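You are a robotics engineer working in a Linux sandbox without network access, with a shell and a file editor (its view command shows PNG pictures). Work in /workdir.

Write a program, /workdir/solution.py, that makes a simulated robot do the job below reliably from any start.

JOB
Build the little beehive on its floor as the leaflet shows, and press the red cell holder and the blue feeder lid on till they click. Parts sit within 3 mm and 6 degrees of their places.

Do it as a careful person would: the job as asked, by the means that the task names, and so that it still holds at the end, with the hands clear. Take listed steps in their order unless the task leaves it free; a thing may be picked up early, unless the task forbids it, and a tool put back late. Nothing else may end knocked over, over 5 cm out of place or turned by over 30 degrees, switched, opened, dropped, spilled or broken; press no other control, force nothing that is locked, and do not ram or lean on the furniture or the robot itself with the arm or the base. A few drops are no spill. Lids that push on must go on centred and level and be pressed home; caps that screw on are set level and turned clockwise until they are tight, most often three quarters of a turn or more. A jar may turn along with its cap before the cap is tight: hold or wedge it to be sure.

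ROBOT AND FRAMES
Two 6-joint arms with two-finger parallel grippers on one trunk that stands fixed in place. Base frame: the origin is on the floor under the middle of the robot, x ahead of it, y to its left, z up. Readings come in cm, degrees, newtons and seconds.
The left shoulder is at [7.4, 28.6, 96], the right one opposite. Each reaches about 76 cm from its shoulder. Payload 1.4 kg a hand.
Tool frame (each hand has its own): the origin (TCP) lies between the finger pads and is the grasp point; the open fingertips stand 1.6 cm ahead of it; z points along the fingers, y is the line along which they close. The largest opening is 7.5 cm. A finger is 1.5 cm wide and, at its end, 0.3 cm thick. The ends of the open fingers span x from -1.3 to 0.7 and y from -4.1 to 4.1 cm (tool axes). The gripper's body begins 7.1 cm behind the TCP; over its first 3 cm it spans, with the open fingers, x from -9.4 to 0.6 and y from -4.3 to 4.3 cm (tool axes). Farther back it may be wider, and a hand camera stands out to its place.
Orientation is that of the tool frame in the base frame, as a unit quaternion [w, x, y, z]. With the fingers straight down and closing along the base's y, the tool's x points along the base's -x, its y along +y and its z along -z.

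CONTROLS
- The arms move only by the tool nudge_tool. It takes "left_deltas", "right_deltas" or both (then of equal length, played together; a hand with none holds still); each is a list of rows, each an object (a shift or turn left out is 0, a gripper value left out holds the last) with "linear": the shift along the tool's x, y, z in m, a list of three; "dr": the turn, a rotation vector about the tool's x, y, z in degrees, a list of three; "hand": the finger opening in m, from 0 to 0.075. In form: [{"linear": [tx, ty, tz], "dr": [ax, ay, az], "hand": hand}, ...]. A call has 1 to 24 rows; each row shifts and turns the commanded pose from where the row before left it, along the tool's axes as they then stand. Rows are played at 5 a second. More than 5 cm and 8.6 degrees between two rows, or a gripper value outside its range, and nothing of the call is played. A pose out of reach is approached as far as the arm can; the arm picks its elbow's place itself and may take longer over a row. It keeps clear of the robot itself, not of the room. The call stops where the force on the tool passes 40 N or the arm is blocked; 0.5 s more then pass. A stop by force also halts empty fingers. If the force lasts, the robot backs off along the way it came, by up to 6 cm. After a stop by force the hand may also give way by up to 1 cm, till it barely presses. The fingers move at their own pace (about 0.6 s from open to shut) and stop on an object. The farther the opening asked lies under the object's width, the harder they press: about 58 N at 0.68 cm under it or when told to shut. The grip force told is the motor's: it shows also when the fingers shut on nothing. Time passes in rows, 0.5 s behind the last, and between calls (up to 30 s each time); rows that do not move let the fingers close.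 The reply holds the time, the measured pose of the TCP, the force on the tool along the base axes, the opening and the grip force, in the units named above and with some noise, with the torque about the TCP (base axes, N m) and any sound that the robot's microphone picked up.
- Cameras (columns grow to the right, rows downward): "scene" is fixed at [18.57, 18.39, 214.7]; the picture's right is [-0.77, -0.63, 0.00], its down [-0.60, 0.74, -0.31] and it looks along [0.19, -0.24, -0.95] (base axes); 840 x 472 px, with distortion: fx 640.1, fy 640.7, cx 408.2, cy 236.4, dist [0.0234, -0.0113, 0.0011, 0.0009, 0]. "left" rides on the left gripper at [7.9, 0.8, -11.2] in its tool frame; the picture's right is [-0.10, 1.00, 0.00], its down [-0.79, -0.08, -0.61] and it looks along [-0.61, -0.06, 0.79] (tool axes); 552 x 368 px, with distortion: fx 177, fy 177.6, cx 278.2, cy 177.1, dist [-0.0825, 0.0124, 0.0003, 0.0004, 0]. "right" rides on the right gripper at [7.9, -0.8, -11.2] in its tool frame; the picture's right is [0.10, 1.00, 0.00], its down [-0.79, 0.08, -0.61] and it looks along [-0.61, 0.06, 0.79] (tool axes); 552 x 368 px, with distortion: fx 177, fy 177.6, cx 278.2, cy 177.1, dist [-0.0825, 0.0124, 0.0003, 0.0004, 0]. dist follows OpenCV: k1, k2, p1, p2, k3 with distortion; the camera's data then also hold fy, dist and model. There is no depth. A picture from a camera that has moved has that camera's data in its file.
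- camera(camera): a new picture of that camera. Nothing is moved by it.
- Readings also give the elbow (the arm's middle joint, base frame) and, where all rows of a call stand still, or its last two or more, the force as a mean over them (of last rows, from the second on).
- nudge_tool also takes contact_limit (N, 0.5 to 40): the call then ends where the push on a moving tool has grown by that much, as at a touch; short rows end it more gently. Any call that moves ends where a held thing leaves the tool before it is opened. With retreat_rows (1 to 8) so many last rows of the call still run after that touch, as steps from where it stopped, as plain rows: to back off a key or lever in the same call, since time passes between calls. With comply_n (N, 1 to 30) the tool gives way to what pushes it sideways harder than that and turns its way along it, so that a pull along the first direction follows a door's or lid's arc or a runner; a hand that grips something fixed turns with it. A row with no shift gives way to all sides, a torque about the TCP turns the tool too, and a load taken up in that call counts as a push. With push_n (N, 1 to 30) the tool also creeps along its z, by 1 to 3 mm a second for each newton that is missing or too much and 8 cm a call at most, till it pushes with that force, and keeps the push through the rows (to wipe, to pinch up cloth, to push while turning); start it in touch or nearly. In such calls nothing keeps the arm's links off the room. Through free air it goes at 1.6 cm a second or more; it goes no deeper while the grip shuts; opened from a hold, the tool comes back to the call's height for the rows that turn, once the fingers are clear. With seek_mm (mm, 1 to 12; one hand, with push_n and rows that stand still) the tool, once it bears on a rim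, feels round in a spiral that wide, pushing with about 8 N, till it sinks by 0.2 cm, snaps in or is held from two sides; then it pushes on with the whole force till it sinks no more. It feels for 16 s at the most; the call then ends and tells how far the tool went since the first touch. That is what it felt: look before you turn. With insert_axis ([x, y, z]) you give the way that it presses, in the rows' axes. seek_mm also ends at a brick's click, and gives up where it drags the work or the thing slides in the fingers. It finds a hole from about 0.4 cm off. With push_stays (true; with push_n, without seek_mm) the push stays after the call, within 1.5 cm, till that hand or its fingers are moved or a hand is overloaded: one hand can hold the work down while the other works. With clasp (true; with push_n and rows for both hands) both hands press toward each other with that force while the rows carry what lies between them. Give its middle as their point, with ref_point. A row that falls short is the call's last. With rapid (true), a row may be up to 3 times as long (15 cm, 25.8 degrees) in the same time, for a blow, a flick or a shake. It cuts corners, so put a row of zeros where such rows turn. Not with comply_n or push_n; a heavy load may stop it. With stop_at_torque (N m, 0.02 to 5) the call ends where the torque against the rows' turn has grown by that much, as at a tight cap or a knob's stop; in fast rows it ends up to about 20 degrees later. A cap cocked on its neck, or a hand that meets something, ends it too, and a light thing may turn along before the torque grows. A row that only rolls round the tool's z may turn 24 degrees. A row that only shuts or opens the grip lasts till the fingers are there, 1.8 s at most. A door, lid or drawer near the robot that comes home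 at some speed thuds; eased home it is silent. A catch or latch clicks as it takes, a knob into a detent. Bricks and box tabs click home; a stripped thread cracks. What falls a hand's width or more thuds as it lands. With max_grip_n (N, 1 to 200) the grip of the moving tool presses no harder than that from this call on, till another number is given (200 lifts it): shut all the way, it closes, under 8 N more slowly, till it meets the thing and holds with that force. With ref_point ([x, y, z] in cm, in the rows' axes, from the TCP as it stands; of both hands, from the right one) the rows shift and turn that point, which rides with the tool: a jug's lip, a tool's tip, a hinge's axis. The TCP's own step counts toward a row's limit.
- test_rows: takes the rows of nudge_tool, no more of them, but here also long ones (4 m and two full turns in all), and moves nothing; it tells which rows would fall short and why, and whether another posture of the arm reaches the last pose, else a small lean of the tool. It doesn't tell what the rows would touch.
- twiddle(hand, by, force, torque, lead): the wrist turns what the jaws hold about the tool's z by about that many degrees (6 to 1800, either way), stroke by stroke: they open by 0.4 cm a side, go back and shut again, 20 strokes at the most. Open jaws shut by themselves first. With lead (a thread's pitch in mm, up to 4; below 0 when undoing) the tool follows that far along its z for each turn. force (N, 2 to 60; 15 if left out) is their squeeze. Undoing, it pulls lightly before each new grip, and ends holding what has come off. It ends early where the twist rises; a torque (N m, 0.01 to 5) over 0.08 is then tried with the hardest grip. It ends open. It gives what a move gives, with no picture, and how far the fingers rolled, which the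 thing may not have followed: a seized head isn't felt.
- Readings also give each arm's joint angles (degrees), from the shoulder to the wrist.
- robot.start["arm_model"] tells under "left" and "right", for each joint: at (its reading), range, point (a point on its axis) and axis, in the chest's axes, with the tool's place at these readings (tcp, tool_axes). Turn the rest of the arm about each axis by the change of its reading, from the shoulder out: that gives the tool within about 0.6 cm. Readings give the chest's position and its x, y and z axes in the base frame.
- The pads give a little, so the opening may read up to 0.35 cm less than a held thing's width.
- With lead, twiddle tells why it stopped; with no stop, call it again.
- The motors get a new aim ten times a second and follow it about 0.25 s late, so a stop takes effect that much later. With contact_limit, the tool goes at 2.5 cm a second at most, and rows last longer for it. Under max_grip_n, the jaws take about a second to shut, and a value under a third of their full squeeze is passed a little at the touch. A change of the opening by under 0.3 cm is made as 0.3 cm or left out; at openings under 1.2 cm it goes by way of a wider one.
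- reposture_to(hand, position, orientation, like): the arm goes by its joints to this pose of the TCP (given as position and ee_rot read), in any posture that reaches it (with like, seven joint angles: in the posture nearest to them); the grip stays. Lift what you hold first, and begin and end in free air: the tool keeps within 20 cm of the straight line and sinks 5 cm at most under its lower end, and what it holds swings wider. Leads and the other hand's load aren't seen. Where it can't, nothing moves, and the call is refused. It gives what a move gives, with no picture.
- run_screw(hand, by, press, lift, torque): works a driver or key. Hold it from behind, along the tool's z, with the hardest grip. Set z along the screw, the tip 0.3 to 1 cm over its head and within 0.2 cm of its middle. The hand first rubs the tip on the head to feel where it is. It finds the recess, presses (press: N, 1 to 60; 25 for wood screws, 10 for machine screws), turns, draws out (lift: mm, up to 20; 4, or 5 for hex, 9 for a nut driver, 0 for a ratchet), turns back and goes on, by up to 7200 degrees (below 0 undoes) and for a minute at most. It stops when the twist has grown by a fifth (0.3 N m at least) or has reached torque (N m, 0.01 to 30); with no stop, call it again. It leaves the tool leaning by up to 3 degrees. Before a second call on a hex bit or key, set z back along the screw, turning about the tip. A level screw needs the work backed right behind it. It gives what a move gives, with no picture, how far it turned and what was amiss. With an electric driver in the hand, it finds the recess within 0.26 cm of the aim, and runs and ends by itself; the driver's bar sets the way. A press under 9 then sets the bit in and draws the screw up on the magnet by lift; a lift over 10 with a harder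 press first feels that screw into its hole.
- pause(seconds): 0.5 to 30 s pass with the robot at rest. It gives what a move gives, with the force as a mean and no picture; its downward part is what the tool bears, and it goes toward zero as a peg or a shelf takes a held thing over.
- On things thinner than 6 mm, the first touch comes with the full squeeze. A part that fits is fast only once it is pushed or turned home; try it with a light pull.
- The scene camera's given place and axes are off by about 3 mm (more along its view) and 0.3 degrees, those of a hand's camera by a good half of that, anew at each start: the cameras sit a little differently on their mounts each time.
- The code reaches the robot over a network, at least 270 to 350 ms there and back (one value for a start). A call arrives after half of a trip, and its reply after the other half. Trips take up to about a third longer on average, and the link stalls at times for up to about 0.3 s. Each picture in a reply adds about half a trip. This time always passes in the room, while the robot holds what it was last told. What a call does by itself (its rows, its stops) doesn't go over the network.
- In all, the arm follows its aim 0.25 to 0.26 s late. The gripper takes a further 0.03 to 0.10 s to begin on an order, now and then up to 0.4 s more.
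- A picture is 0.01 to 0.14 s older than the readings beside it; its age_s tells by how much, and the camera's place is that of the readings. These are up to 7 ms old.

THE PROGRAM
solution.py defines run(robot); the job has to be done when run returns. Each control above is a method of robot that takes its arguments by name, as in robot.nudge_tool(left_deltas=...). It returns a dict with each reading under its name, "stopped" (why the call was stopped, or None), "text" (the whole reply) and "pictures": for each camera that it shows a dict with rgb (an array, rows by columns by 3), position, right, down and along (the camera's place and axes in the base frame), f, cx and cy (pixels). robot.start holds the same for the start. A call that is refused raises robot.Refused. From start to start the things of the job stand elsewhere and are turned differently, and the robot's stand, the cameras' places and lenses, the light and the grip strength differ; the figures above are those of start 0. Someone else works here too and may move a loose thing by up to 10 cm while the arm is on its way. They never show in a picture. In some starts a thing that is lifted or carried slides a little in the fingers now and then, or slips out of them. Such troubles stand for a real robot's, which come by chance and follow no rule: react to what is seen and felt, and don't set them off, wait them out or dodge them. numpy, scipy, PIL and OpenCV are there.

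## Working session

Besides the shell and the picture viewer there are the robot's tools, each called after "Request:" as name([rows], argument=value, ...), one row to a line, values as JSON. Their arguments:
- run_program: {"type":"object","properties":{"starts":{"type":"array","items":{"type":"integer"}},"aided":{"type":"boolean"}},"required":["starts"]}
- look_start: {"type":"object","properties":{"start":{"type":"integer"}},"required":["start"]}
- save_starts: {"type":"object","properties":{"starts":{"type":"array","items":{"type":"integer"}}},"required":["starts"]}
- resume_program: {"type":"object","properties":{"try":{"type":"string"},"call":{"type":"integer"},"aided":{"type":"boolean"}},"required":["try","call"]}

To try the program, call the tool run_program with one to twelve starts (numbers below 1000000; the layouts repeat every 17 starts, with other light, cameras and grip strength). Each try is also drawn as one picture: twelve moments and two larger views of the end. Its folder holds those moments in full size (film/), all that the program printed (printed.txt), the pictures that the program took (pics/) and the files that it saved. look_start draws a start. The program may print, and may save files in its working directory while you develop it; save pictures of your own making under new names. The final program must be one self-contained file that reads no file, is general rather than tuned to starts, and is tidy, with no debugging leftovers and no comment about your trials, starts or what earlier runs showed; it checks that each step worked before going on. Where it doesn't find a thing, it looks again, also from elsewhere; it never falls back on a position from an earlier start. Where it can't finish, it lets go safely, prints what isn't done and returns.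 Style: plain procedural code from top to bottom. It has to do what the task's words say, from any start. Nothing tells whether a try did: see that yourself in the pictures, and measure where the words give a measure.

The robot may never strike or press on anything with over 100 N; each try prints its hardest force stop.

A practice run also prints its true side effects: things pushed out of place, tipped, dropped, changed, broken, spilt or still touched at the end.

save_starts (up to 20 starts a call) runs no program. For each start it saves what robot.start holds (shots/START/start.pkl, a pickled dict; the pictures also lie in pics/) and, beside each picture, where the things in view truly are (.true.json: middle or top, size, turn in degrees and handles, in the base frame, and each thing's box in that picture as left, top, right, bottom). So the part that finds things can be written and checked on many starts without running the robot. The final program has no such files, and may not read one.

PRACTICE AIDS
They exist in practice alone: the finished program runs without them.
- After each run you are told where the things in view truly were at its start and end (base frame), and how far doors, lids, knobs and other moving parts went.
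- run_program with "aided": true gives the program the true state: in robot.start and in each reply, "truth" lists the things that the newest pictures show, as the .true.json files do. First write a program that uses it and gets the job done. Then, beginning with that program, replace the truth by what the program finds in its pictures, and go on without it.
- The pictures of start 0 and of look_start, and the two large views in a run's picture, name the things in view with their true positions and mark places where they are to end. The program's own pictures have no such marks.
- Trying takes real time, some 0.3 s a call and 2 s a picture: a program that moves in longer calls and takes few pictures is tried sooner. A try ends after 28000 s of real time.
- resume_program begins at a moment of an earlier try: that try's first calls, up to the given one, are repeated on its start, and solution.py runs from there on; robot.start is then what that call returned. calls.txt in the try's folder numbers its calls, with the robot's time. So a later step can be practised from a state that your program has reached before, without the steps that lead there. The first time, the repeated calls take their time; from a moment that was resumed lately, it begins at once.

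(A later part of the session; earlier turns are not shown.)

```bash
cd /workdir && cat src/i_move.py src/j_look.py
```

```text
# ------------------------------------------------------------------------------------------------------------- moving
# A joint's command has to lead its reading by a steady sag and, while it turns, by the slack of its friction. Both are
# learnt on the way. A joint that breaks loose goes some least way, so a smaller change needs a run-up.

SAG = np.array([0.0, -0.27, 0.0, -0.2, 0.0, 0.05])
SLACK = np.array([0.4, 1.35, 0.82, 0.64, 0.72, 0.6])
LEAST_CHANGE = np.array([0.25, 0.5, 0.45, 0.35, 0.35, 0.35])
RUN_UP = np.array([0.7, 1.1, 1.1, 1.0, 1.0, 1.0])
RUN_UP_WAY = np.array([1, 1, 1, -1, 1, 1])
RUN_UP_ERROR = np.array([0.12, 0.23, 0.35, 0.22, 0.15, 0.18])
STIFFNESS = np.array([80.0, 80.0, 80.0, 10.0, 10.0, 10.0])      # N m per radian
JOINT_SETS = np.array(list(itertools.product((0, 1), repeat=6)))
SHOULDER = np.eye(6)[1]
TCP = np.zeros(3)
HEARD = []


def take_readings(reply):
    HEARD.extend(sound for sound in ("click", "snap") if sound in reply["text"])
    for hand in HANDS:
        ARMS[hand]["opening"] = reply[hand + "_opening"]
        assume(hand, read_joints(reply, hand))


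def has_clicked():
    """Whether the part that is next has been heard to click home."""
    return bool(HEARD) and any(PARTS[name]["clicks"] for name in ORDER[len(BUILT):][:1])


def wake_arms(robot):
    """Takes the first readings, and sets the cameras where they are said to be."""
    pictures = robot.start["pictures"]
    take_readings(robot.start)
    put("scene camera", camera_pose(pictures["scene"]))
    for hand in HANDS:
        ARMS[hand].update(command=ARMS[hand]["joints"], sag=SAG, slack=SLACK, seen_at=None, width=0.0,
                          doubt=np.array([np.diag([0.2, slack / 4]) ** 2 for slack in SLACK]))
        put(hand + " camera", where(hand) @ inverse(read_tool(robot.start, hand)) @ camera_pose(pictures[hand]), hand)


def doubt_sag(hand, degrees):
    ARMS[hand]["doubt"][:, 0, 0] += degrees ** 2


def point_rates(hand, point, joints=None):
    """The jacobian for a point in the tool's axes."""
    joints = ARMS[hand]["joints"] if joints is None else joints
    rates = jacobian(hand, joints)
    rates[:3] += np.cross(np.radians(rates[3:].T), true_tool(hand, joints)[:3, :3] @ point).T
    return rates


def lead_for(hand, joints, point, force):
    """How far the joints' commands have to lead for a point of the tool to bear upward with a force."""
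    return np.degrees(np.degrees(point_rates(hand, point, joints)[2]) / 100 * force / STIFFNESS)


def sag_at(hand, joints):
    """The lead that holds the arm in a posture, with what it carries."""
    return ARMS[hand]["sag"] + sum(
        lead_for(hand, joints, into(where(hand), carried(where(name), SOLIDS[name].mean(axis=0))), PARTS[name]["weight"])
        for name in held_by(hand))


def learnt_lead(hand):
    return {key: ARMS[hand][key].copy() for key in ("sag", "slack", "doubt")}


def learn_lead(hand, way, shortfall):
    """A Kalman step for each joint's sag and slack, from how far it fell short of its aim when turning that way, or
    strayed when it was to stand still."""
    arm, rates = ARMS[hand], np.c_[(way != 0) | (np.abs(shortfall) > 0.25), way]
    spread = np.einsum("jab,jb->ja", arm["doubt"], rates)
    gain = spread / (np.sum(spread * rates, axis=1) + RUN_UP_ERROR ** 2)[:, None]
    arm["sag"] = np.clip(arm["sag"] + gain[:, 0] * np.clip(shortfall, -0.8, 0.8), -3, 3)
    arm["slack"] = np.clip(arm["slack"] + gain[:, 1] * np.clip(shortfall, -0.4, 0.4), SLACK / 3, SLACK * 2.5)
    arm["doubt"] += np.diag([0.05, 0.015]) ** 2 - gain[:, :, None] * spread[:, None]


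def rows_through(hand, commands):
    tools = [tool_at(hand, joints) for joints in [ARMS[hand]["command"], *commands]]
    return [row_between(*pair) for pair in zip(tools, tools[1:])]


def stay_put(robot, hand, reply):
    """Makes the place where the arm has got to its command again."""
    command = ARMS[hand]["joints"]
    try:
        take_readings(robot.reposture_to(hand=hand, position=reply[hand + "_position"],
                                         orientation=reply[hand + "_ee_rot"], like=reply[hand + "_joint angles"]))
    except robot.Refused:
        return
    ARMS[hand].update(command=command, sag=SAG)
    doubt_sag(hand, 0.3)


def play(robot, hand, commands, opening=None):
    """Plays joint commands as rows, and makes sure that the arm got through and still has what it held."""
    arm = ARMS[hand]
    commands = np.clip(commands, JOINT_LOW + (0, 0, 6, 0, 0, 0), JOINT_HIGH)
    commands = postures_along(hand, [arm["command"], *commands], 4.6, 8.0)
    rows = rows_through(hand, commands)
    if opening is not None:
        rows[0]["hand"] = min(opening, 7.5) / 100
    for first in range(0, len(rows), 24):
        reply = robot.nudge_tool(**{hand + "_deltas": rows[first:first + 24]})
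        take_readings(reply)
        arm["command"] = arm["joints"] if reply["stopped"] else commands[first:first + 24][-1]
        hindered = reply["stopped"] or "out of reach" in reply["text"]
        if "out of reach" in reply["text"] and "other arm" not in reply["text"]:
            SHUNNED[hand].append((arm["command"], 20))
        if hindered:
            stay_put(robot, hand, reply)
        if held_by(hand) and arm["opening"] < arm["width"] / 3:
            name = held_by(hand)[0]
            forget(name)
            raise Trouble(f"the {name} slipped out of the fingers")
        if hindered:
            raise Trouble(f"the {hand} arm was hindered")
    return reply


def set_grip(robot, hand, opening):
    play(robot, hand, [ARMS[hand]["command"]] * 3, opening)
    doubt_sag(hand, 0.3)


def travel(robot, hand, goal, opening=None):
    """Takes the arm briskly to a posture, clear of everything."""
    arm, goal = ARMS[hand], np.clip(goal, JOINT_LOW + (2, 2, 10, 2, 2, 2), JOINT_HIGH - 2)
    if np.abs(goal - arm["joints"]).max() < 3 and (opening is None or abs(opening - arm["opening"]) < 0.3):
        return
    way = plan_way(hand, goal)[1]
    last = next((corner for corner in way[::-1] if np.abs(goal - corner).max() > 1), way[0])
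    rest = goal + sag_at(hand, goal)
    end = rest + arm["slack"] * np.clip((goal - last) / 3, -0.6, 0.6)
    fine = postures_along(hand, [arm["command"], *way[1:-1], end], 0.75, 1.45)
    steps = {0, 2, *range(5, len(fine), 3 if held_by(hand) else 5), *(len(fine) - back for back in (1, 2, 4))}
    commands = [posture for step, posture in enumerate(fine) if step in steps] + [end, rest]
    trial = robot.test_rows(**{hand + "_deltas": rows_through(hand, commands[::-1 - len(commands) // 24][::-1])})
    if "would meet" in trial["text"]:
        SHUNNED[hand].append((goal, 20))
        raise Trouble(f"the {hand} arm can't get there")
    reply = play(robot, hand, commands, opening)
    doubt_sag(hand, 0.2)
    if np.abs(goal - arm["joints"]).max() > 3.5:
        stay_put(robot, hand, reply)


def park(robot, hand):
    travel(robot, hand, REST[hand])


def go_to(robot, hand, tool, opening=None):
    """Takes the tool briskly to a pose; the other arm makes way first where it has to."""
    goal = joints_to_read(hand, tool)
    if is_in_way(other_hand(hand), goal):
        park(robot, other_hand(hand))
    travel(robot, hand, goal, opening)


def creep(robot, hand, change, free=True, run_up=False):
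    """Turns the joints slowly by change and leaves them slack. In free air it learns their sag and slack."""
    arm, way = ARMS[hand], np.sign(change)
    if run_up:
        way = np.where(np.abs(change) < RUN_UP, np.abs(way) * RUN_UP_WAY, way)
    aim = arm["joints"] + change
    rest = aim + sag_at(hand, aim)
    end = rest + way * arm["slack"]
    if run_up:
        ramp = [end - share * way * (RUN_UP + 2 * arm["slack"]) for share in (1, 1, 0.75, 0.5, 0.25, 0)]
    else:
        count = max(2, len(postures_along(hand, [arm["joints"], aim], 0.6, 1.8)))
        ramp = list(np.linspace(end - change - 0.1 * way * arm["slack"], end, count + 1))
    play(robot, hand, ramp + [end, end, rest])
    if free:
        learn_lead(hand, way, aim - arm["joints"])


def best_change(hand, rates, wanted, run_up=False):
    """The change that does most of what the wanted one does, by these weighed rates. Each joint that turns adds its
    own error, and one that would turn by under its least change without a run-up is unsure."""
    joints, miss, used = ARMS[hand]["joints"], rates @ wanted, rates.T * JOINT_SETS[:, :, None]
    changes = np.linalg.solve(used @ used.transpose(0, 2, 1) + 0.01 * np.eye(6), (used @ miss)[..., None])[..., 0]
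    changes = (np.clip(joints + changes, JOINT_LOW + SLACK + 0.5, JOINT_HIGH - SLACK - 0.5) - joints) * JOINT_SETS
    errors = np.where(run_up | (np.abs(changes) > LEAST_CHANGE), RUN_UP_ERROR * 0.5, LEAST_CHANGE)
    costs = length(np.hstack([changes @ rates.T - miss, errors * JOINT_SETS * length(rates.T)]))
    return changes[run_up + np.argmin(costs[int(run_up):])]


def steer(robot, hand, goal, point=TCP, twist=0.4, free=True):
    """One slow step toward a tool pose, judged at a point in the tool's axes. twist: the turn that hardly matters."""
    rates = point_rates(hand, point) / np.array([0.06, 0.06, 0.1, 0.7, 0.7, twist])[:, None]
    change = best_change(hand, rates, joints_to_read(hand, goal) - ARMS[hand]["joints"])
    if change.any():
        creep(robot, hand, change, free)


def glide(robot, hand, goal, point=TCP, twist=0.4, within=0.25):
    """Moves the hand slowly, and straight up or down, to a tool pose."""
    def miss():
        return carried(goal, point) - carried(where(hand), point)

    lead = learnt_lead(hand)
    for _ in range(int(abs(miss()[2]) / 3.2) + 4):
        rise = miss()[2]
        steer(robot, hand, shifted(z=rise / np.ceil(abs(rise) / 3.5 + 1e-6) - rise) @ goal, point, twist)
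        if length(miss()) < within:
            return
    ARMS[hand].update(lead)
    if length(miss()) > within + 0.4:
        raise Trouble(f"the {hand} hand is blocked")


def is_in_reach(hand, tool):
    joints = joints_to_read(hand, tool)
    return np.all((joints > JOINT_LOW + (0, 0, 14, 0, 0, 0)) & (joints < JOINT_HIGH))


def lift(robot, hand, height, gently=True):
    """Raises the hand straight up, as far as the arm reaches."""
    start = where(hand)
    rises = [1.0] * gently + list(np.linspace(gently, height, int(np.ceil((height - gently) / 3.5)) + 1)[1:])
    for rise in rises:
        if rise <= 1 or is_in_reach(hand, shifted(z=rise) @ start):
            steer(robot, hand, shifted(z=rise) @ start, free=rise > 1)


def sink(robot, hand, goal, point=TCP, twist=0.4):
    """Lowers the hand along the upright line through the goal till it bears on something or is well under the goal."""
    step = 0.7
    while step < 1.5 and where(hand)[2, 3] > goal[2, 3] - 0.4 and not has_clicked():
        height = where(hand)[2, 3]
        steer(robot, hand, shifted(z=height - step - goal[2, 3]) @ goal, point, twist, free=False)
        if height - where(hand)[2, 3] < 0.35:
            step += 0.5 if where(hand)[2, 3] > goal[2, 3] + 0.2 else 1


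def bear_down(robot, hand, force):
    """Sets the arm to press straight down with about this force, in newtons, from where it stands."""
    arm = ARMS[hand]
    end = arm["joints"] + sag_at(hand, arm["joints"]) + lead_for(hand, arm["joints"], TCP, -force)
    return play(robot, hand, postures_along(hand, [arm["command"], end], 0.8, 2) + [end])


# ------------------------------------------------------------------------------------------------------------ looking

ERROR_SPREAD = np.array([0.5, 0.7, 0.7, 1.5, 1.5, 1.5, 0.3, 0.3, 0.3])
HAND_SPREAD = np.array([0.5, 0.5, 0.5, 1.2, 1.2, 1.2])
SURVEY = [(15, -32, 110, 78, 0, 0), (-22, -10, 92, 80, 0, 0), (-25, 22, 55, 84, 0, 0), (10, 10, 70, 82, 0, 0)]
SURE = {"leaflet": 0.2, "roof": 0.42, "crown": 0.3, "floor": 0.22, "stand": 0.3, "box": 0.35,
        "grille": 0.45, "dish": 0.42, "lid": 0.45, "block": 0.4, "holder": 0.45, "cup": 0.45,
        **dict.fromkeys(IN_STAND, 0.4)}
PLAIN, DOUBTFUL = 0.62, 0.42        # of the evidence that a thing is where it is believed to be
UNSURE = set()                      # parts that may have tipped over or come to lie on something


def take_views(robot, cameras):
    return [make_view(camera, robot.camera(camera=camera)["pictures"][camera]) for camera in cameras]


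def learn_error(hand):
    """Makes the arm's error explain where the hand has been seen to be."""
    arm, seen = ARMS[hand], where(hand)
    for _ in range(2):
        tool = true_tool(hand, arm["joints"])
        miss = (step_between(tool, seen).reshape(2, 3) @ tool[:3, :3].T).ravel()
        rates = np.c_[jacobian(hand, arm["joints"] + arm["error"][:6]), np.eye(6)[:, :3]] * ERROR_SPREAD
        arm["error"] = arm["error"] + ERROR_SPREAD * np.linalg.lstsq(rates, miss, rcond=None)[0]
    arm["seen_at"] = arm["joints"]


def fit_views(views, spreads, boldness=1):
    """Fits the hands, the things on the table and, within these spreads, the things that are in doubt."""
    hands = sorted((hand for hand in HANDS if any(hand in view["camera"] for view in views)), key=held_by)
    names, doubts = others_than("leaflet"), {}
    spreads = {name: spread * boldness for name, spread in spreads.items()}
    for hand in hands:
        arm = ARMS[hand]
        moved = 99 if arm["seen_at"] is None else np.abs(arm["joints"] - arm["seen_at"]).max()
        doubts[hand] = HAND_SPREAD * min((0.2 + moved / 30) * boldness, 1)
        for name in set(spreads) & set(held_by(hand)):
            lock_on([view for view in views if hand in view["camera"]], family(name), name, spreads[name])
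        for share in (1, 0.3) if moved > 15 else (1,):
            lock_on(views, names, hand, doubts[hand] * share)
    for name in spreads:
        lock_on(views, family(name), name, spreads[name])
    free = {name: table_spread(name, 0.15, 0.7) for name in names if WORLD[name]["parent"] is None}
    free.update({view["camera"]: np.full(6, 0.2) for view in views if "scene" in view["camera"]}, **doubts)
    free.update(spreads)
    fit = refine(views, names, free, {name: WORLD[name]["pose"] for name in free})
    for hand in hands:
        learn_error(hand)
    return fit


def colour_seen(views, name):
    """How many of the points inside a thing the views should show, and in what share of them its colour shows."""
    points, matches = carried(where(name), SOLIDS[name]), []
    for view in views:
        pixels, inside = project(view, points)
        hiding = [other for other in things() if other != name]
        inside &= ~robot_hides(view["camera"], points) & ~things_hide(view["camera"], points, hiding)
        matches += list(shares_of(view, values_at(view["soft"], pixels[inside])) @ paint_of(name))
    return len(matches), np.sum(matches) / max(1, len(matches))


def evidence(views, fit, name):
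    """How well edges and colours bear out a thing's pose, from 0 to 1. What hardly shows isn't doubted."""
    counts, shares = np.transpose([fit[member] for member in family(name)])
    count, colour = colour_seen(views, name) if name not in BUILT + ["floor"] * bool(BUILT) else (0, 0.0)
    by_colour = max(0.25, counts.sum() / 400 - 0.1) + (1.5 * count * colour + 6) / (count + 12)
    return min((counts @ shares + 10) / (counts.sum() + 14), by_colour)


def look(robot, cameras, spreads):
    """Takes pictures and fits them, with wider spreads where needed. Makes sure that the things in doubt are there."""
    views, before, fits = take_views(robot, cameras), (dict(WORLD), dict(ARMS)), []
    for boldness in (1, 2.5, 5):
        for state, start in zip((WORLD, ARMS), before):
            state.update({name: dict(entry) for name, entry in start.items()})
        fit = fit_views(views, spreads, boldness)
        scores = {name: evidence(views, fit, name) for name in spreads}
        fits.append((sum(scores.values()) - 0.02 * boldness, scores, dict(WORLD), dict(ARMS)))
        if min(scores.values()) > PLAIN:
            break
    _, scores, world, arms = max(fits, key=lambda entry: entry[0])
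    WORLD.update(world)
    for hand in HANDS:
        ARMS[hand] = before[1][hand]
        ARMS[hand].update(arms[hand])
    if min(scores.values()) < DOUBTFUL:
        raise Trouble(f"the {min(scores, key=scores.get)} isn't where it was expected")


def find_in_place(views, name):
    """Looks whether a part that has been lost is in a slot of the stand or on its seat. Returns whether it is."""
    places = [("stand", slot) for slot in IN_STAND.values()] * (name in IN_STAND)
    places += [(PARTS[name]["carrier"], PARTS[name]["seat"])] * (name == ORDER[len(BUILT)])
    last = where(name)
    for carrier, place in [(carrier, where(carrier) @ place) for carrier, place in places if carrier in things()]:
        taken = any(length(where(other)[:3, 3] - place[:3, 3]) < 1 for other in things() if other in IN_STAND)
        if length((place - last)[:2, 3]) < 8 and not taken:
            put(name, place, carrier)
            lock_on(views, [name], name, seat_spread(name, 1))
            fit = refine(views, [name], {name: seat_spread(name, 1)}, {name: WORLD[name]["pose"]})
            if fit[name][0] > 30 and evidence(views, fit, name) > 0.72:
                return True
            put(name, last, "nowhere")
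    return False


def find(views, name, strayed=False):
    """Searches the views for a thing that stands on the table, or for one that has strayed and may lie anyhow. Keeps it
    where it fits best, if that is well enough."""
    if name in PARTS and find_in_place(views, name):
        return 1.0
    ways = itertools.product(RESTS[name], (False, True)) if strayed else [(RESTS[name][0], False)]
    last = where(name)
    score, frame = max((search(views, name, rest, askew=askew) for rest, askew in ways), key=lambda pair: pair[0])
    put(name, *((frame, None) if score > SURE[name] * (1 - 0.25 * strayed) else (last, "nowhere")))
    return score


def settle_turn(views, name):
    """Turns a thing round that looks nearly the same after half a turn, if it fits clearly better that way."""
    now = where(name)
    kept, other = (search(views, name, RESTS[name][0], [(*now[:2, 3], yaw_of(now) + turn, 0)]) for turn in (0, 180))
    put(name, other[1] if other[0] > 1.05 * kept[0] + 0.01 else now)


def find_bearings(views):
    """From the first views: the table, the large things, and how the cameras sit on the hands and the hands point."""
    for view in views:
        learn_table_tint(view)
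    map_ground(views[0])
    for name in SURE:
        put(name, np.eye(4), "nowhere")
    for name, members in COMES_WITH.items():
        for member, place in members.items():
            put(member, place, name)
    for name in missing_things():
        if name not in SMALL:
            find(views[:1], name)
    for hand, view in zip(HANDS, views[1:]):
        camera = view["camera"]
        refine([view], [hand], {camera: np.array([0.15, 0.15, 0.2, 0.17, 0.17, 0.17])}, {camera: WORLD[camera]["pose"]})
        aim_by_colour(view, hand)


def missing_things():
    return [name for name in SURE if WORLD[name]["parent"] == "nowhere"]


def free_parts():
    """The parts that lie by themselves, with nothing in or on them."""
    return [name for name in PARTS if WORLD[name]["parent"] is None and family(name) == [name]]


def survey(robot):
    """Checks what is on the table and searches for what is missing, from one posture after another till all is found.
    At first all parts stand on the table; later, one that is missing has strayed."""
    first = not TABLE_TINT
    for count, posture in enumerate(SURVEY):
        for hand in HANDS:
            mirror = [1 if hand == "left" else -1, 1, 1, 1, 1, 1]
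            travel(robot, hand, np.array(posture, float) * mirror, None if held_by(hand) else 7.5)
        views = take_views(robot, ["scene", *HANDS])
        if not TABLE_TINT:
            find_bearings(views)
        fit = fit_views(views, {name: slip_spread(name, 2) for hand in HANDS for name in held_by(hand)})
        for name in [name for name in fit if WORLD[name]["parent"] is None and evidence(views, fit, name) < DOUBTFUL]:
            forget(name)
        for view in views:
            map_ground(view)
        for name in missing_things():
            strayed = not first and name in PARTS and not (name == "floor" and BUILT)
            UNSURE.update([name] * strayed)
            find(views, name, strayed)
        for name in {"floor", "crown"} & set(filter(is_standing, free_parts())):
            settle_turn(views, name)
        if count >= first and set(SURE if first else PARTS) <= set(things()):
            return


def inspect(robot, name):
    """Looks closely, from two sides, at how a part lies that may have strayed."""
    for hand in HANDS:
        travel(robot, hand, plan_watch(other_hand(hand), name, 0), 7.5)
    views = take_views(robot, HANDS)
    forget(name)
    fit_views(views, {})
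    find(views, name, True)
    if name not in things():
        raise Trouble(f"the {name} isn't where it was expected")


def slip_spread(name, scale):
    """The spread of a held part, in its own axes: it can shift and turn between the pads, and little across them."""
    across = np.abs(WORLD[name]["pose"][1, :3])
    spread = np.r_[0.25 - 0.19 * across, 0.8 + 1.7 * across] * scale
    spread[5] *= 1e-3 if PARTS[name]["round"] else 1
    return spread


def seat_spread(name, scale):
    return np.array([0.15, 0.15, 0.15, 1.5, 1.5, 1e-3 if PARTS[name]["round"] else 1.5]) * scale


def carrier_spreads(name, scale):
    """The spreads of a thing that carries another, and of what it stands on the table with."""
    base = lineage(name)[-1]
    spreads = {base: table_spread(base, 0.3 * scale, 2 * scale)}
    if name != base:
        spreads[name] = seat_spread(name, 0.5) * (1, 1, 0.1, 0.1, 0.1, 0.3)
    return spreads


def rest_spreads(name, scale):
    """The spreads of a thing at rest, and of what carries it."""
    if WORLD[name]["parent"] is None:
        return {name: table_spread(name, 0.5 * scale, 4 * scale)}
    return {**carrier_spreads(WORLD[name]["parent"], scale), name: seat_spread(name, scale)}
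```

```bash
cd /workdir && cat src/k_job.py; cat dev/hook.py dev/core.py dev/e10.py dev/e12.py dev/ed.py
```

```text
# ---------------------------------------------------------------------------------------------------- picking, placing

HOVER = 4.5         # above a grasp
POISE = 0.45        # above a rim
MOST_SETBACKS = 8   # with one part


def reach_for(robot, name, goal):
    """Brings a hand to above a part, for a grasp that also suits the goal. Returns the plan."""
    for _ in range(3):
        plan = plan_grasp(name, goal)
        if not plan:
            break
        go_to(robot, plan["hand"], shifted(z=HOVER) @ where(name) @ plan["grasp"], plan["opening"])
        look(robot, [plan["hand"]], rest_spreads(name, 1))
        if lifting_strain(plan["hand"], name, where(name) @ plan["grasp"]) < BARRED:
            return plan
        lift(robot, plan["hand"], 3.5, gently=False)
    raise Trouble(f"no hand can take the {name}")


def pick(robot, name, goal):
    """Takes a part up."""
    plan = reach_for(robot, name, goal)
    hand, grasp, sunk = plan["hand"], plan["grasp"], WORLD[name]["parent"] is not None
    glide(robot, hand, shifted(z=2.2) @ where(name) @ grasp, twist=0.7)
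    look(robot, [hand], rest_spreads(name, 0.3))
    glide(robot, hand, where(name) @ grasp, twist=0.7)
    off = step_between(where(name) @ grasp, where(hand)) * (1, 0, 1, 0, 1, 0)
    set_grip(robot, hand, 0)
    if not -0.6 < ARMS[hand]["opening"] - plan["width"] < 0.4 + plan["slant"] / 25:
        set_grip(robot, hand, plan["opening"])
        raise Trouble(f"the fingers missed the {name}")
    put(name, where(hand) @ inverse(plan["square"] @ stepped(off)), hand)
    ARMS[hand]["width"] = ARMS[hand]["opening"]
    lift(robot, hand, max(3.5, sunk * (PARTS[name]["lift"] + 1.5)), gently=sunk)
    look(robot, [hand], {name: slip_spread(name, 1) + plan["slant"] / 4 * np.repeat((0.02, 1), 3)})


def nearest_turn(name, goal):
    """The goal, turned so that the part, which looks the same then, has the least turning left to do."""
    turn = yaw_of(inverse(goal) @ where(name))
    return goal @ turned(z=turn - wrapped(turn, 1e-3 if PARTS[name]["round"] else 360 / len(PARTS[name]["turns"])))


def miss_of(name, frame, goal, key=TCP):
    """How far a part at this pose is off the goal, in the seat's axes, at each of its ends at the key's height."""
    reach = SHAPES[name]["high"] * (1, 1, 0) * (0.7 if PARTS[name]["round"] else 1)
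    ends, goal = key + corners((-1, 1), (-1, 1), (0,)) * reach, nearest_turn(name, goal)
    off = (carried(frame, ends) - carried(goal, ends)) @ goal[:3, :3]
    return np.c_[np.tile(off.mean(axis=0)[:2], (4, 1)), off[:, 2]] if PARTS[name]["round"] else off


def carry_over(robot, name, goal):
    """Carries a held part to above the goal. Returns how far above."""
    height = max(PARTS[name]["lift"], 1.5) + 2
    go_to(robot, holder_of(name), shifted(z=height) @ best_placing(name, goal)[1])
    return height


def let_go(robot, name, carrier):
    """Opens the hand as far as there is room, and lifts it off the part."""
    hand = holder_of(name)
    put(name, where(name), carrier)
    width, others = ARMS[hand]["width"], others_than(name)
    gap = max((2.2, 1.4, 1.0, 0.6), key=lambda gap: min(hand_room(where(hand), width + gap, others), 0.35) + gap / 50)
    set_grip(robot, hand, width + gap)
    if abs(where(hand)[2, 1]) > 0.7:        # one finger is under the part
        steer(robot, hand, where(hand) @ shifted(x=-2.5))
    lift(robot, hand, HOVER)


def set_down(robot, name, spot):
    """Takes a part to a pose on the table."""
    if spot is None:
        raise Trouble(f"there is no room for the {name}")
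    if not holder_of(name):
        pick(robot, name, spot)
    hand = holder_of(name)
    carry_over(robot, name, spot)
    look(robot, [hand], {name: slip_spread(name, 1)})
    goal = tool_for(name, nearest_turn(name, spot))
    glide(robot, hand, shifted(z=0.5) @ goal, twist=1.0, within=0.5)
    sink(robot, hand, shifted(z=-0.3) @ goal, twist=1.0)
    let_go(robot, name, None)
    put(name, settled(name, nearest_turn(name, spot)))
    look(robot, [hand], rest_spreads(name, 0.6))


# ----------------------------------------------------------------------------------------------------------- building

def watch(robot, name, scale=0.4):
    """Looks with both hands' cameras at a held part and at what it is to go on."""
    look(robot, HANDS, {name: slip_spread(name, scale), **carrier_spreads(PARTS[name]["carrier"], scale)})


def key_point(name, rim):
    return carried(WORLD[name]["pose"], rim["key"])


def twist_of(name, rim):
    return 3.0 if PARTS[name]["round"] else 28 * rim["play"].min() / SHAPES[name]["high"][:2].max()


def over_seat(name, height, offset=(0, 0)):
    """The tool's pose with the held part so far off its seat."""
    return tool_for(name, shifted(*offset, height) @ nearest_turn(name, seat_of(name)))


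def shoulder_turn(name, rim, drop):
    """The change of the shoulder alone that lowers a held part by drop. No other move is as steady."""
    return -drop / point_rates(holder_of(name), key_point(name, rim))[2, 1] * SHOULDER


def height_over(name, rim):
    return where(name)[2, 3] - seat_of(name)[2, 3] - rim["height"]


def miss_at_rim(name, rim, offset):
    """How far aside a held part would pass the rim if the shoulder lowered it, as a share of its play."""
    hand = holder_of(name)
    tool = true_tool(hand, ARMS[hand]["joints"] + shoulder_turn(name, rim, height_over(name, rim)))
    off = miss_of(name, tool @ WORLD[name]["pose"], shifted(*offset) @ seat_of(name), rim["key"])
    return length(off[:, :2] / rim["play"]).max()


def is_poised(name, rim, offset, share):
    return miss_at_rim(name, rim, offset) < share and 0 < height_over(name, rim) < POISE + 0.45


def poise(robot, name, rim, offset):
    """Brings a held part to just above a rim, where the shoulder alone will take it in."""
    hand, lead = holder_of(name), learnt_lead(holder_of(name))
    for _ in range(4):
        rates = point_rates(hand, key_point(name, rim))
        rates[:2] = seat_of(name)[:2, :2].T @ (rates[:2] - np.outer(rates[:2, 1] / rates[2, 1], rates[2]))
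        rates /= np.array([*rim["play"] / 3, 0.16, 1.0, 1.0, twist_of(name, rim)])[:, None]
        wanted = joints_to_read(hand, over_seat(name, rim["height"], offset)) + shoulder_turn(name, rim, -POISE)
        change = best_change(hand, rates, wanted - ARMS[hand]["joints"], rim["roomy"])
        if change.any():
            creep(robot, hand, change, rim["roomy"], rim["roomy"])
        if has_clicked() or is_poised(name, rim, offset, 0.75):
            return
    ARMS[hand].update(lead)


def is_past(name, rim):
    """Whether a part has gone in. One that has to be pressed in need only be centred."""
    off = miss_of(name, where(name), seat_of(name), rim["key"])
    return off[:, 2].max() < rim["height"] - 0.12 or PARTS[name]["clicks"] and length(off[:, :2]).max() < 0.15


def pass_rim(robot, name, rim):
    """Lines a held part up over a rim and lowers it past; where it catches, it tries again a little aside."""
    hand = holder_of(name)
    for attempt in range(5):
        offset = 0.06 * max(attempt - 1, 0) ** 0.7 * np.array([np.cos(2.4 * attempt), np.sin(2.4 * attempt)])
        if attempt or height_over(name, rim) > POISE + 0.6:
            above = over_seat(name, rim["height"] + POISE + 0.25)
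            glide(robot, hand, above, key_point(name, rim), twist_of(name, rim), 0.35)
            watch(robot, name)
        for _ in range(3):
            if not (has_clicked() or is_poised(name, rim, offset, 0.9)):
                poise(robot, name, rim, offset)
                watch(robot, name)
        for _ in range(2):
            if not has_clicked():
                creep(robot, hand, shoulder_turn(name, rim, max(height_over(name, rim), 0) + 0.5), free=False)
                watch(robot, name)
            if has_clicked() or is_past(name, rim):
                return
    raise Trouble(f"the {name} won't go in")


def press_home(robot, hand):
    """Presses down, harder and harder, till something clicks. The jolt of that may stop the arm."""
    load, lowest = held_by(hand), where(hand)[2, 3] - 1.8
    try:
        for force in (9, 15, 20, 25, 29, 32, 35):
            if not HEARD and where(hand)[2, 3] > lowest:
                bear_down(robot, hand, force)
    except Trouble:
        if held_by(hand) != load:
            raise


def take_for_seat(robot, name):
    """Takes a part up for its seat. Where no grasp suits both places well, it is first set down elsewhere."""
    for _ in range(3):
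        cost = seating_cost(name)
        spot = None if cost < REGRASP else choose_spot(name, where("floor"))
        if spot is None or cost < min(fetching_cost(name, spot, where("floor")) + 6, BARRED / 2):
            break
        set_down(robot, name, spot)
    if not holder_of(name):
        pick(robot, name, seat_of(name))


def put_in(robot, name):
    """Takes a part to its seat in the hive, lowers it in, presses it if it is to click, and lets go."""
    part, last_rim = PARTS[name], PARTS[name]["rims"][-1]
    take_for_seat(robot, name)
    hand = holder_of(name)
    height = carry_over(robot, name, seat_of(name))
    travel(robot, other_hand(hand), plan_watch(hand, name, height), 7.5)
    watch(robot, name, 1)
    if part["lift"] > part["rims"][0]["height"] + 3:
        glide(robot, hand, over_seat(name, part["lift"] - 0.5), key_point(name, last_rim), twist_of(name, last_rim))
        watch(robot, name)
    HEARD.clear()
    try:
        for rim in part["rims"]:
            pass_rim(robot, name, rim)
        sink(robot, hand, over_seat(name, 0), key_point(name, last_rim), twist_of(name, last_rim))
        if part["clicks"]:
            press_home(robot, hand)
    except Trouble:
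        if not (has_clicked() and holder_of(name)):
            raise
    if part["clicks"]:
        bear_down(robot, hand, 0)
    let_go(robot, name, part["carrier"])


def sits_right(name):
    rim = PARTS[name]["rims"][-1]
    off = miss_of(name, where(name), seat_of(name), rim["key"])
    return length(off[:, :2]).max() < 0.35 and off[:, 2].max() < max(0.3, rim["height"] / 3)


def build_in(robot, name):
    """Brings a part to its seat and makes sure that it sits there. It is then reckoned in the hive's own turn."""
    clicks = PARTS[name]["clicks"]
    if not has_clicked():
        put_in(robot, name)
        look(robot, HANDS, rest_spreads(name, 1))
    if not (has_clicked() if clicks else sits_right(name)):
        raise Trouble(f"the {name} doesn't sit right")
    seat = seat_of(name)
    off = where(name) @ inverse(nearest_turn(name, seat)) @ seat
    put(name, seat @ stepped(step_between(seat, off) * (not clicks) * (1, 1, 0, 0, 0, 1)), PARTS[name]["carrier"])
    BUILT.append(name)
    HEARD.clear()


def prepare_site(robot):
    """Puts the floor where both arms can work on it, after setting aside the small parts that lie there."""
    site, in_way = choose_site()
    for name in in_way:
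        set_down(robot, name, choose_spot(name, site))
    if not np.allclose(site, where("floor"), atol=0.3):
        set_down(robot, "floor", site)


def back_off(robot):
    """Raises the hands clear of everything, with what they hold."""
    for hand in HANDS:
        bear_down(robot, hand, 0)
        for step in range(4):
            if not is_clear(hand):
                lift(robot, hand, 3.5, gently=step == 0)


def free_hands(robot, but=None):
    """Sets down on the table what the hands hold, but for one part."""
    for name in set(held_by("left") + held_by("right")) - {but}:
        set_down(robot, name, choose_spot(name, where("floor")))


def tidy_up(robot):
    """Stands on the table again the parts that have tipped over or come to lie on something, from the top down."""
    for name in sorted(free_parts(), key=lambda name: -where(name)[2, 3]):
        for moves in itertools.count():
            if name in UNSURE or not is_standing(name):
                free_hands(robot)
                inspect(robot, name)
            if name not in free_parts() or is_standing(name):
                break
            if moves == 3:
                raise Trouble(f"the {name} won't stand")
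            UNSURE.add(name)
            set_down(robot, name, choose_spot(name, where("floor")))
        UNSURE.discard(name)


def withdraw(robot):
    """Leaves the work with the hands empty and parked."""
    for attempt in range(4):
        try:
            if attempt or len(BUILT) < len(ORDER):
                back_off(robot)
            if attempt < 3:
                free_hands(robot)
            for hand in HANDS:
                park(robot, hand)
            return
        except (Trouble, robot.Refused) as trouble:
            print("Setback:", trouble)


def run(robot):
    wake_arms(robot)
    prepared, troubled, setbacks = False, False, 0
    while len(BUILT) < len(ORDER) and setbacks < MOST_SETBACKS:
        name = ORDER[len(BUILT)]
        try:
            if troubled:
                back_off(robot)
            if troubled or not TABLE_TINT or name not in things():
                survey(robot)
            for lost in {"floor", name} - set(things()):
                raise Trouble(f"the {lost} can't be found")
            tidy_up(robot)
            free_hands(robot, but=name)
            if not prepared:
                prepare_site(robot)
            prepared, troubled = True, False
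            build_in(robot, name)
            setbacks = 0
            for hand in HANDS:
                SHUNNED[hand].clear()
        except Exception as trouble:
            print("Setback:", trouble)
            troubled, setbacks = True, setbacks + 1
            UNSURE.add(name)
            for hand in HANDS:
                SHUNNED[hand].append((ARMS[hand]["joints"], 4))
    withdraw(robot)
    if len(BUILT) < len(ORDER):
        print("Not done:", ", ".join(ORDER[len(BUILT):]))


# ---- development hooks
import pickle, time, copy, traceback
np.set_printoptions(precision=2, suppress=True, linewidth=200)
LOG = []; DEV = {'truth': {}, 'call': 0, 'pics': [], 't': 0, 'cpu': time.process_time(), 'max': 4, 'n': 0}
_TN={'hive floor':'floor','floor grille':'grille','entrance block':'block','brood box':'box','dummy board':'dummy','crown board':'crown','feeder dish':'dish','feeder cup':'cup','hive roof':'roof','queen cell holder':'holder','feeder lid':'lid','frame stand':'stand'}
_txt = open('trace.txt', 'w')
def say(*a):
    print(f"[{DEV['call']} {DEV['t']:.0f}s]", *a, file=_txt, flush=True)
_STD = ('t:', 'left_', 'right_', 'chest ', 'left joints', 'right joints')
class Spy:
    def __init__(s, r): s.r = r; s.start = r.start; s.Refused = r.Refused
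    def __getattr__(s, k):
        def f(**kw):
            DEV['call'] += 1
            try: r = getattr(s.r, k)(**kw)
            except s.Refused as e: say('REFUSED', k, e); raise
            if r.get('truth'): DEV['truth'] = r['truth']
            if k == 'camera':
                c = kw['camera']; DEV['pics'].append((DEV['call'], c, {a: b for a, b in r['pictures'][c].items() if a != 'rgb'}))
            elif k == 'test_rows':
                if 'short' in r['text'] and any('short' in a for a in r): say('TEST', r['text'][:400])
            else:
                DEV['t'] = r.get('t', DEV['t']); DEV['reply'] = r
                LOG.append(('call', DEV['call'], k, {a: b for a, b in r.items() if a not in ('text', 'pictures', 'truth')}, {h: ARMS[h]['command'] for h in HANDS}))
                if r['stopped']: say('STOPPED', k, r['stopped'])
                for l in r['text'].split('\n'):
                    if l.strip() and not l.startswith(_STD) and 'stops so far' not in l: say('TEXT', l[:300])
            return r
        return f
def _state(): return copy.deepcopy((WORLD, ARMS, TABLE_TINT, BUILT))
def _wrap(name, after):
    f = globals()[name]
    def g(*a, **k):
        r = f(*a, **k); after(r, *a, **k); return r
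    globals()[name] = g
_fit_views = fit_views
def fit_views(views, spreads, bold=1):
    s0 = _state(); t = time.process_time(); fit = _fit_views(views, spreads, bold); t = time.process_time() - t
    LOG.append(('look', DEV['call'], DEV['pics'][-len(views):], s0, _state(), spreads, fit, DEV['truth'], bold))
    out = f'look{"" if bold == 1 else " BOLD" + str(bold)} {t:.1f}s all {overall(fit):.2f}'
    for h in HANDS:
        d = step_between(s0[0][h]['pose'], where(h))
        if np.abs(d).max() > 1e-6: out += f' {h[0]}:{length(d[:3]):.2f},{length(d[3:]):.1f}'
    for n in spreads:
        d = step_between(s0[0][n]['pose'], WORLD[n]['pose']); c = colour_seen(views, n)
        out += f' | {n} n{fit[n][0]} s{fit[n][1]:.2f} c{c[1]:.2f} e{evidence(views, fit, n):.2f} d{length(d[:3]):.2f},{length(d[3:]):.1f}'
        if n in PARTS and PARTS[n]['carrier'] in things() and n not in BUILT:
            e = step_between(nearest_turn(n, seat_of(n)) @ shifted(*PARTS[n]['rims'][-1]['key']), where(n) @ shifted(*PARTS[n]['rims'][-1]['key']))
            if length(e[:2]) < 3: out += f' MISS {e}'
    say(out); return fit
_creep = creep
def creep(robot, hand, change, free=True, run_up=False):
    b = copy.deepcopy(ARMS[hand]); r = _creep(robot, hand, change, free, run_up); c = ARMS[hand]
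    LOG.append(('creep', DEV['call'], hand, change, b, copy.deepcopy(c), free, run_up))
    J = jacobian(hand, b['joints'])[:3]
    say('   creep', hand[0], 'RU' * run_up, 'ask', J @ change, 'got', J @ (c['joints'] - b['joints']), 'dq', change, 'err', c['joints'] - b['joints'] - change); return r
_wrap('find', lambda r, v, n, *a: say('find', n, len(v), f'{r:.2f}', WORLD[n]['parent'], where(n)[:3, 3], f'{yaw_of(where(n)):.0f} tilt {tilt_of(where(n)):.0f}'))
_wrap('plan_grasp', lambda r, n, g, *a, **k: say('plan', n, r and (r['hand'], f"{r['cost']:.1f} pitch {180 - tilt_of(r['grasp']):.0f} open {r['opening']} {r['slant']}")))
_wrap('choose_site', lambda r: say('site', r[0][:3, 3], yaw_of(r[0]), r[1]))
_wrap('travel', lambda r, ro, h, g, *a, **k: say('travel', h, np.round(g), 'err', ARMS[h]['joints'] - g))
_wrap('set_grip', lambda r, ro, h, o, *a, **k: say('grip', h, o, ARMS[h]['opening'], DEV['reply'][h + '_grasp_force']))
_wrap('bear_down', lambda r, ro, h, f: say('bear', f, r[h + '_contact_force'], where(h)[:3, 3]))
_wrap('poise', lambda r, ro, n, rim, o: say(f'poised {n} miss {miss_at_rim(n, rim, o):.3f} h {height_over(n, rim):.2f}'))
_wrap('survey', lambda r, *a, **k: LOG.append(('ground', DEV['call'], copy.deepcopy(GROUND), _state())))
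_wrap('stay_put', lambda r, ro, h, re: say('RESYNC', h))
def _done(tag):
    def f(r, ro, n=None, *a, **k):
        say(f'=== {tag} {n} {r}')
        if tag == 'build_in': pickle.dump(LOG, open('log.pkl', 'wb'))
    return f
for _n in ('pick', 'pass_rim', 'press_home', 'set_down', 'build_in'): _wrap(_n, _done(_n))
class _Abort(BaseException): pass
_print = print
def print(*a, **k):
    if a and a[0] == 'Setback:' and not isinstance(a[1], Trouble): say('EXCEPTION', ''.join(traceback.format_exception(a[1]))); DEV['n'] += 1
    _print(*a, **k)
def _trouble(self, *a):
    Exception.__init__(self, *a); say('TROUBLE', *a); DEV['n'] += 1
Trouble.__init__ = _trouble
_back_off = back_off
def back_off(robot):
    if DEV['n'] > DEV['max']: raise _Abort()
    pickle.dump(LOG, open('log.pkl', 'wb'))
    _back_off(robot)
_run = run
def run(robot):
    try: _run(Spy(robot))
    except _Abort: print('aborted')
    except Exception: say(traceback.format_exc()); print(traceback.format_exc()[-600:])
    pickle.dump(LOG, open('log.pkl', 'wb')); print('built', len(BUILT), 'cpu', round(time.process_time() - DEV['cpu']))
import sys,glob,pickle,json,time
sys.path.insert(0,'/workdir/dev')
for f in sorted(glob.glob('/workdir/src/*.py')): exec(compile(open(f).read(),f,'exec'))
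np.set_printoptions(precision=2,suppress=True,linewidth=170)
TN={'hive floor':'floor','floor grille':'grille','entrance block':'block','brood box':'box','dummy board':'dummy','crown board':'crown','feeder dish':'dish','feeder cup':'cup','hive roof':'roof','queen cell holder':'holder','feeder lid':'lid','frame stand':'stand'}
def truth(th):
    out={};k=0
    for t in th:
        n=TN.get(t['name'])
        if t['name']=='comb frame': k+=1;n=f'frame {k}'
        if n is None: continue
        out[n]=shifted(*t['centre'][:2],t['foot_top_z'][0])@turned(z=t['yaw'])@shifted(y=1.5*(n=='floor'))
    return out
def draw(view,names,sc=2,flip=True):
    im=cv2.resize(view['image'].astype(np.uint8)[...,::-1],None,fx=sc,fy=sc,interpolation=cv2.INTER_CUBIC)
    for n,(p,a) in visible_edges(view,names).items():
        for u in project(view,carried(where(n),p))[0]:
            cv2.circle(im,tuple(np.rint(((u+.5)*sc-.5)*8).astype(int).tolist()),5,(255,0,255),-1,cv2.LINE_AA,3)
    return np.ascontiguousarray(im[::-1,::-1]) if flip and 'scene' not in view['camera'] else im
def save(ims,nc,name='s'):
    H=max(i.shape[0] for i in ims);W=max(i.shape[1] for i in ims)
    ims=[np.pad(i,((0,H-i.shape[0]),(0,W-i.shape[1]),(0,0))) for i in ims]
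    while len(ims)%nc: ims.append(ims[0]*0)
    cv2.imwrite(f'/workdir/v/{name}.png',np.vstack([np.hstack(ims[i:i+nc]) for i in range(0,len(ims),nc)]))
def setarm(r,st):
    for h in HANDS:
        ARMS[h].update(joints=read_joints(r,h),opening=r[h+'_opening']);put(h,tool_at(h,ARMS[h]['joints']))
        WORLD[h+' camera']={'parent':h,'pose':inverse(tool_at(h,read_joints(st,h)))@camera_pose(st['pictures'][h])}
    put('scene camera',camera_pose(st['pictures']['scene']))
def plot(series,title='',W=300,H=220):
    im=np.full((H,W,3),255,np.uint8);lo=min(np.min(s) for s in series);hi=max(np.max(s) for s in series)+1e-6;n=max(len(s) for s in series)
    for s,c in zip(series,[(0,0,0),(0,0,255),(255,0,0),(0,160,0),(200,0,200),(0,140,255)]):
        P=np.c_[10+np.arange(len(s))*(W-20)/max(1,n-1),H-10-(np.array(s)-lo)/(hi-lo)*(H-35)].astype(np.int32)
        cv2.polylines(im,[P],False,c,1,cv2.LINE_AA)
        for p in P: cv2.circle(im,tuple(p.tolist()),1,c,-1)
    cv2.putText(im,f'{title} {lo:.2f}..{hi:.2f}',(5,15),0,.45,(0,0,0),1);cv2.rectangle(im,(0,0),(W-1,H-1),(128,128,128));return im
def load(s):
    WORLD.clear();put('nowhere',np.eye(4));st=pickle.load(open(f'/workdir/shots/{s}/start.pkl','rb'));setarm(st,st)
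    return st,truth(json.load(open(f'/workdir/shots/{s}/pics/000_scene.true.json'))['things'])
import copy
_LOGS={}
def getlog(run):
    if run not in _LOGS: _LOGS[run]=pickle.load(open(f'/workdir/runs/{run}/log.pkl','rb'))
    return _LOGS[run]
def looks(run): return [e for e in getlog(run) if e[0]=='look']
def restore(run,call,after=True):
    e=next(e for e in looks(run) if e[1]>=call);W,A=copy.deepcopy(e[4 if after else 3])[:2]
    WORLD.clear();WORLD.update(W)
    if len(e[3])>2: TABLE_TINT.update(e[4][2]);BUILT[:]=e[4][3]
    for g in getlog(run):
        if g[0]=='ground' and g[1]<=e[1]+3: GROUND.update(g[2])
    for h in HANDS: ARMS[h].clear();ARMS[h].update(A[h])
    V=[]
    for c,cam,meta in e[2]:
        f=picfile(run,c);assert cam in f;V.append(make_view(cam,{**meta,'rgb':cv2.imread(f)[...,::-1]}))
    return V,e
def crop(view,point,half=60,sc=5,names=None):
    u=np.rint(project(view,np.array([point],float))[0][0]).astype(int);out=[]
    for ns in ([],) if names is None else ([],names):
        im=np.pad(draw(view,ns,sc,False),((300*sc,)*2,(300*sc,)*2,(0,0)));x,y=(np.clip(u,-150,700)+300)*sc
        im=im[y-half*sc*3//4:y+half*sc*3//4,x-half*sc:x+half*sc];out.append(np.ascontiguousarray(im[::-1,::-1]) if 'scene' not in view['camera'] else im)
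    return out

_PF={}
def picfile(run,c):
    if run not in _PF:
        calls=[p[0] for e in looks(run) for p in e[2]]+[e[1] for e in getlog(run) if e[0]=='pic']
        allc=[int(l.split()[0]) for l in open(f'/workdir/runs/{run}/calls.txt') if l.split()[-1]=='camera' or 'camera' in l]
        fs=sorted((f for f in glob.glob(f'/workdir/runs/{run}/pics/*.png') if '/000_' not in f),key=lambda f:int(f.split('/')[-1].split('_')[0]))
        _PF[run]=dict(zip(allc[::-1],fs[::-1]))
    return _PF[run][c]
DEV['max'] = 12; DEV['fails'] = []
_bi = build_in
def build_in(robot, name):
    if DEV['fails'].count(name) >= 3 and not holder_of(name):
        say('SKIP', name); print('SKIP', name)
        if name in ('box', 'crown', 'dish'): raise _Abort()
        BUILT.append(name); return
    try: _bi(robot, name)
    except Trouble as e:
        DEV['fails'].append(name); raise
_sv10 = survey
def survey(robot):
    _sv10(robot)
    if BUILT or DEV['n']:
        name = ORDER[len(BUILT)]
        if name not in things():
            say('SKIP lost', name); print('SKIP lost', name)
            if name in ('box', 'crown', 'dish', 'roof'): raise _Abort()
            SURE.pop(name); ORDER.remove(name); raise Trouble('skipped')
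DEV['max'] = 25
def tr(name):
    mid = carried(where(name), (SHAPES[name]['low'] + SHAPES[name]['high']) / 2)
    t = [x for x in DEV['truth'] if _TN.get(x['name']) == name or x['name'] == 'comb frame' and name.startswith('frame')]
    t = min(t, key=lambda x: length(np.array(x['centre']) - mid)) if t else None
    return f"{name} belief {WORLD[name]['parent']} {mid} yaw {yaw_of(where(name)):.0f} tilt {tilt_of(where(name)):.0f} | truth " + str(t and (t['centre'], t['yaw'], t['tilt']))
_wrap('inspect', lambda r, ro, n: say('INSPECTED', tr(n)))
_wrap('survey', lambda r, ro: [say('SURVEYED', tr(n)) for n in UNSURE])
def spot_in(name, rest):
    keep = RESTS[name]; RESTS[name] = [rest, rest]
    try: return choose_spot(name, where('floor'))
    finally: RESTS[name] = keep
def drop(robot, name, mode):
    if mode == 'flip':
        for k in (1, 2):
            set_down(robot, name, spot_in(name, RESTS[name][k])); say('LAID', k, tr(name))
            if k == 1: inspect(robot, name)
        return
    spot = choose_spot(name, where('floor'))
    pick(robot, name, spot); hand = holder_of(name)
    tilt = {'side': 90}.get(mode, 14 if name in IN_STAND else 3)
    if mode in SHAPES:
        xy = where(mode)[:2, 3] + RANDOM.uniform(-3.5, 3.5, 2) + (6, 0) * np.array(mode == 'leaflet'); z = TABLE + SHAPES[mode]['high'][2] + 2.5; places = [xy]
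    else:
        z = TABLE + (5 if mode == 'side' else 7); places = [spot[:2, 3], (45, 25), (45, -25)][:1]
    best = (1e9, None)
    for xy in places:
        for up in (0, 2, 4, 7):
            for yaw in range(0, 360, 30):
                goal = shifted(*xy, z + up) @ turned(z=yaw) @ turned(y=tilt)
                c, tool = best_placing(name, goal)
                best = min(best, (c + up, tool), key=lambda p: p[0])
    say('DROP', name, mode, f'{best[0]:.1f}')
    if best[0] > 60: set_down(robot, name, spot); return
    go_to(robot, hand, best[1]); forget(name); set_grip(robot, hand, 7.5)
PLANS = [[('frame 1', 'table'), ('holder', 'side'), ('cup', 'flip'), ('dummy', 'crown'), ('block', 'side'), ('dish', 'roof'), ('grille', 'floor')],
         [('dummy', 'table'), ('holder', 'flip'), ('cup', 'side'), ('frame 2', 'box'), ('dish', 'side'), ('lid', 'crown'), ('block', 'roof')],
         [('frame 4', 'table'), ('block', 'side'), ('holder', 'crown'), ('frame 3', 'roof'), ('cup', 'roof'), ('dish', 'flip'), ('grille', 'side')]]
def _run(robot):
    wake_arms(robot); survey(robot)
    k = int(abs(robot.start['left_position'][0] * 100 + robot.start['right_position'][1] * 100)) % 3
    k = {**DEV.get('force', {})}.get(round(robot.start['left_position'][0], 1), k); say('PLAN', k)
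    for name, mode in PLANS[k]:
        if name not in things(): continue
        try: drop(robot, name, mode)
        except Exception as e: print('Setback:', e)
        UNSURE.add(name)
        for attempt in range(3):
            try:
                back_off(robot); survey(robot); free_hands(robot); tidy_up(robot); break
            except Exception as e: print('Setback:', e)
        else: pass
        say('RESULT', mode, tr(name)); print('RESULT', mode, tr(name))
        if name not in things(): SURE.pop(name, 0); PARTS_GONE.append(name)
        UNSURE.discard(name)
PARTS_GONE = []
_things = things
_sv12 = survey
def survey(robot):
    keep = dict(PARTS)
    for n in PARTS_GONE: PARTS.pop(n, 0)
    try: _sv12(robot)
    finally: PARTS.clear(); PARTS.update(keep)
def sub(f,a,b,n=1):
    f='/workdir/'+f;s=open(f).read(); assert s.count(a)>=1,(f,a); assert n==0 or s.count(a)==n,(f,a,s.count(a)); open(f,'w').write(s.replace(a,b))
def span(f,a,b,new):
    f='/workdir/'+f;s=open(f).read();i=s.index(a);j=s.index(b,i) if b else len(s);open(f,'w').write(s[:i]+new+s[j:])
```

```bash
cd /workdir && export OMP_NUM_THREADS=1 OPENBLAS_NUM_THREADS=1; cat dev/d22.py; ls runs | tr '\n' ' '; grep -H "slipped" runs/*/trace.txt | cut -c1-140; cat /tmp/t3.py
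```

```text
from core import *
import os,core,re
for run in sorted(os.listdir('/workdir/runs')):
    f=f'/workdir/runs/{run}/trace.txt'
    if run[:3]<'011' or not os.path.exists(f): continue
    tx=open(f).read()
    for m in re.finditer(r'\[(\d+) (\d+)s\] TROUBLE the (.*) slipped',tx):
        c,name=int(m[1]),m[3];st=re.findall(r'\[(\d+) (\d+)s\] STOPPED nudge_tool stopped in row (\d+) \((\w+) hand',tx[:m.start()])[-1];h=st[3]
        L=getlog(run);calls={e[1]:e[3] for e in L if e[0]=='call'}
        g=re.findall(r'\[(\d+) (\d+)s\] grip '+h+' 0 ',tx[:m.start()])[-1]
        p0=np.array(calls[int(g[0])][h+'_position']);p1=np.array(calls[int(st[0])][h+'_position'])
        aft=[e for e in looks(run) if e[1]>c]
        t=[x for x in aft[0][7] if TN.get(x['name'])==name or x['name']=='comb frame' and name.startswith('frame')] if aft else []
        t=min(t,key=lambda x:length(np.array(x['centre'])-p1)) if t else None
        print(run,name,'dt',int(st[1])-int(g[1]),'row',st[2],'moved',(p1-p0).round(1),'->',t and (np.round(np.array(t['centre'])-p1,1).tolist(),t['centre'][2],t['tilt']))
    core._LOGS.clear()
002_start0 003_start3 004_start3 005_start8 006_start3 007_start20 007_start3 008_start1 008_start10 008_start11 008_start12 008_start13 008_start14 008_start15 008_start2 008_start4 008_start5 008_start8 008_start9 009_start0 009_start13 009_start3 009_start5 010_start0 010_start13 010_start3 010_start5 011_start0 011_start3 011_start5 012_start0 012_start13 012_start14 012_start6 013_start9 014_start1 014_start11 014_start15 014_start16 014_start2 014_start3 014_start8 014_start9 015_start1 015_start12 015_start15 015_start16 015_start2 015_start3 015_start4 015_start7 016_start1 016_start10 016_start11 016_start16 016_start2 016_start4 016_start7 016_start9 017_start34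 017_start35 017_start39 017_start41 017_start45 019_start1 019_start4 019_start9 runs/012_start13/trace.txt:[132 281s] TROUBLE the frame 1 slipped out of the fingers
runs/012_start6/trace.txt:[203 420s] TROUBLE the crown slipped out of the fingers
runs/014_start11/trace.txt:[364 764s] TROUBLE the frame 2 slipped out of the fingers
runs/014_start3/trace.txt:[607 1232s] TROUBLE the crown slipped out of the fingers
runs/015_start1/trace.txt:[189 299s] TROUBLE the holder slipped out of the fingers
runs/016_start11/trace.txt:[29 73s] TROUBLE the grille slipped out of the fingers
runs/017_start35/trace.txt:[83 187s] TROUBLE the holder slipped out of the fingers
runs/017_start35/trace.txt:[421 844s] TROUBLE the frame 4 slipped out of the fingers
runs/017_start39/trace.txt:[280 613s] TROUBLE the frame 1 slipped out of the fingers
runs/017_start39/trace.txt:[435 900s] TROUBLE the frame 4 slipped out of the fingers
runs/017_start39/trace.txt:[573 1169s] TROUBLE the crown slipped out of the fingers
runs/017_start39/trace.txt:[807 1649s] TROUBLE the roof slipped out of the fingers
runs/017_start45/trace.txt:[868 1786s] TROUBLE the roof slipped out of the fingers
import sys; sys.path.insert(0,'/workdir/dev')
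from core import *
V,e=restore('017_start35',90);print(e[1],[v['camera'] for v in V],missing_things())
for n in ('holder',):
    for rest in RESTS[n]:
        for ak in (False,True):
            t=time.time();s,f=search(V,n,rest,askew=ak);print(n,f'{tilt_of(rest):.0f}',ak,f'{s:.2f}',f[:3,3],f'{tilt_of(f):.0f} {time.time()-t:.1f}s')
print([(t['centre'],t['tilt'],t['yaw']) for t in e[7] if 'holder' in t['name']])
```

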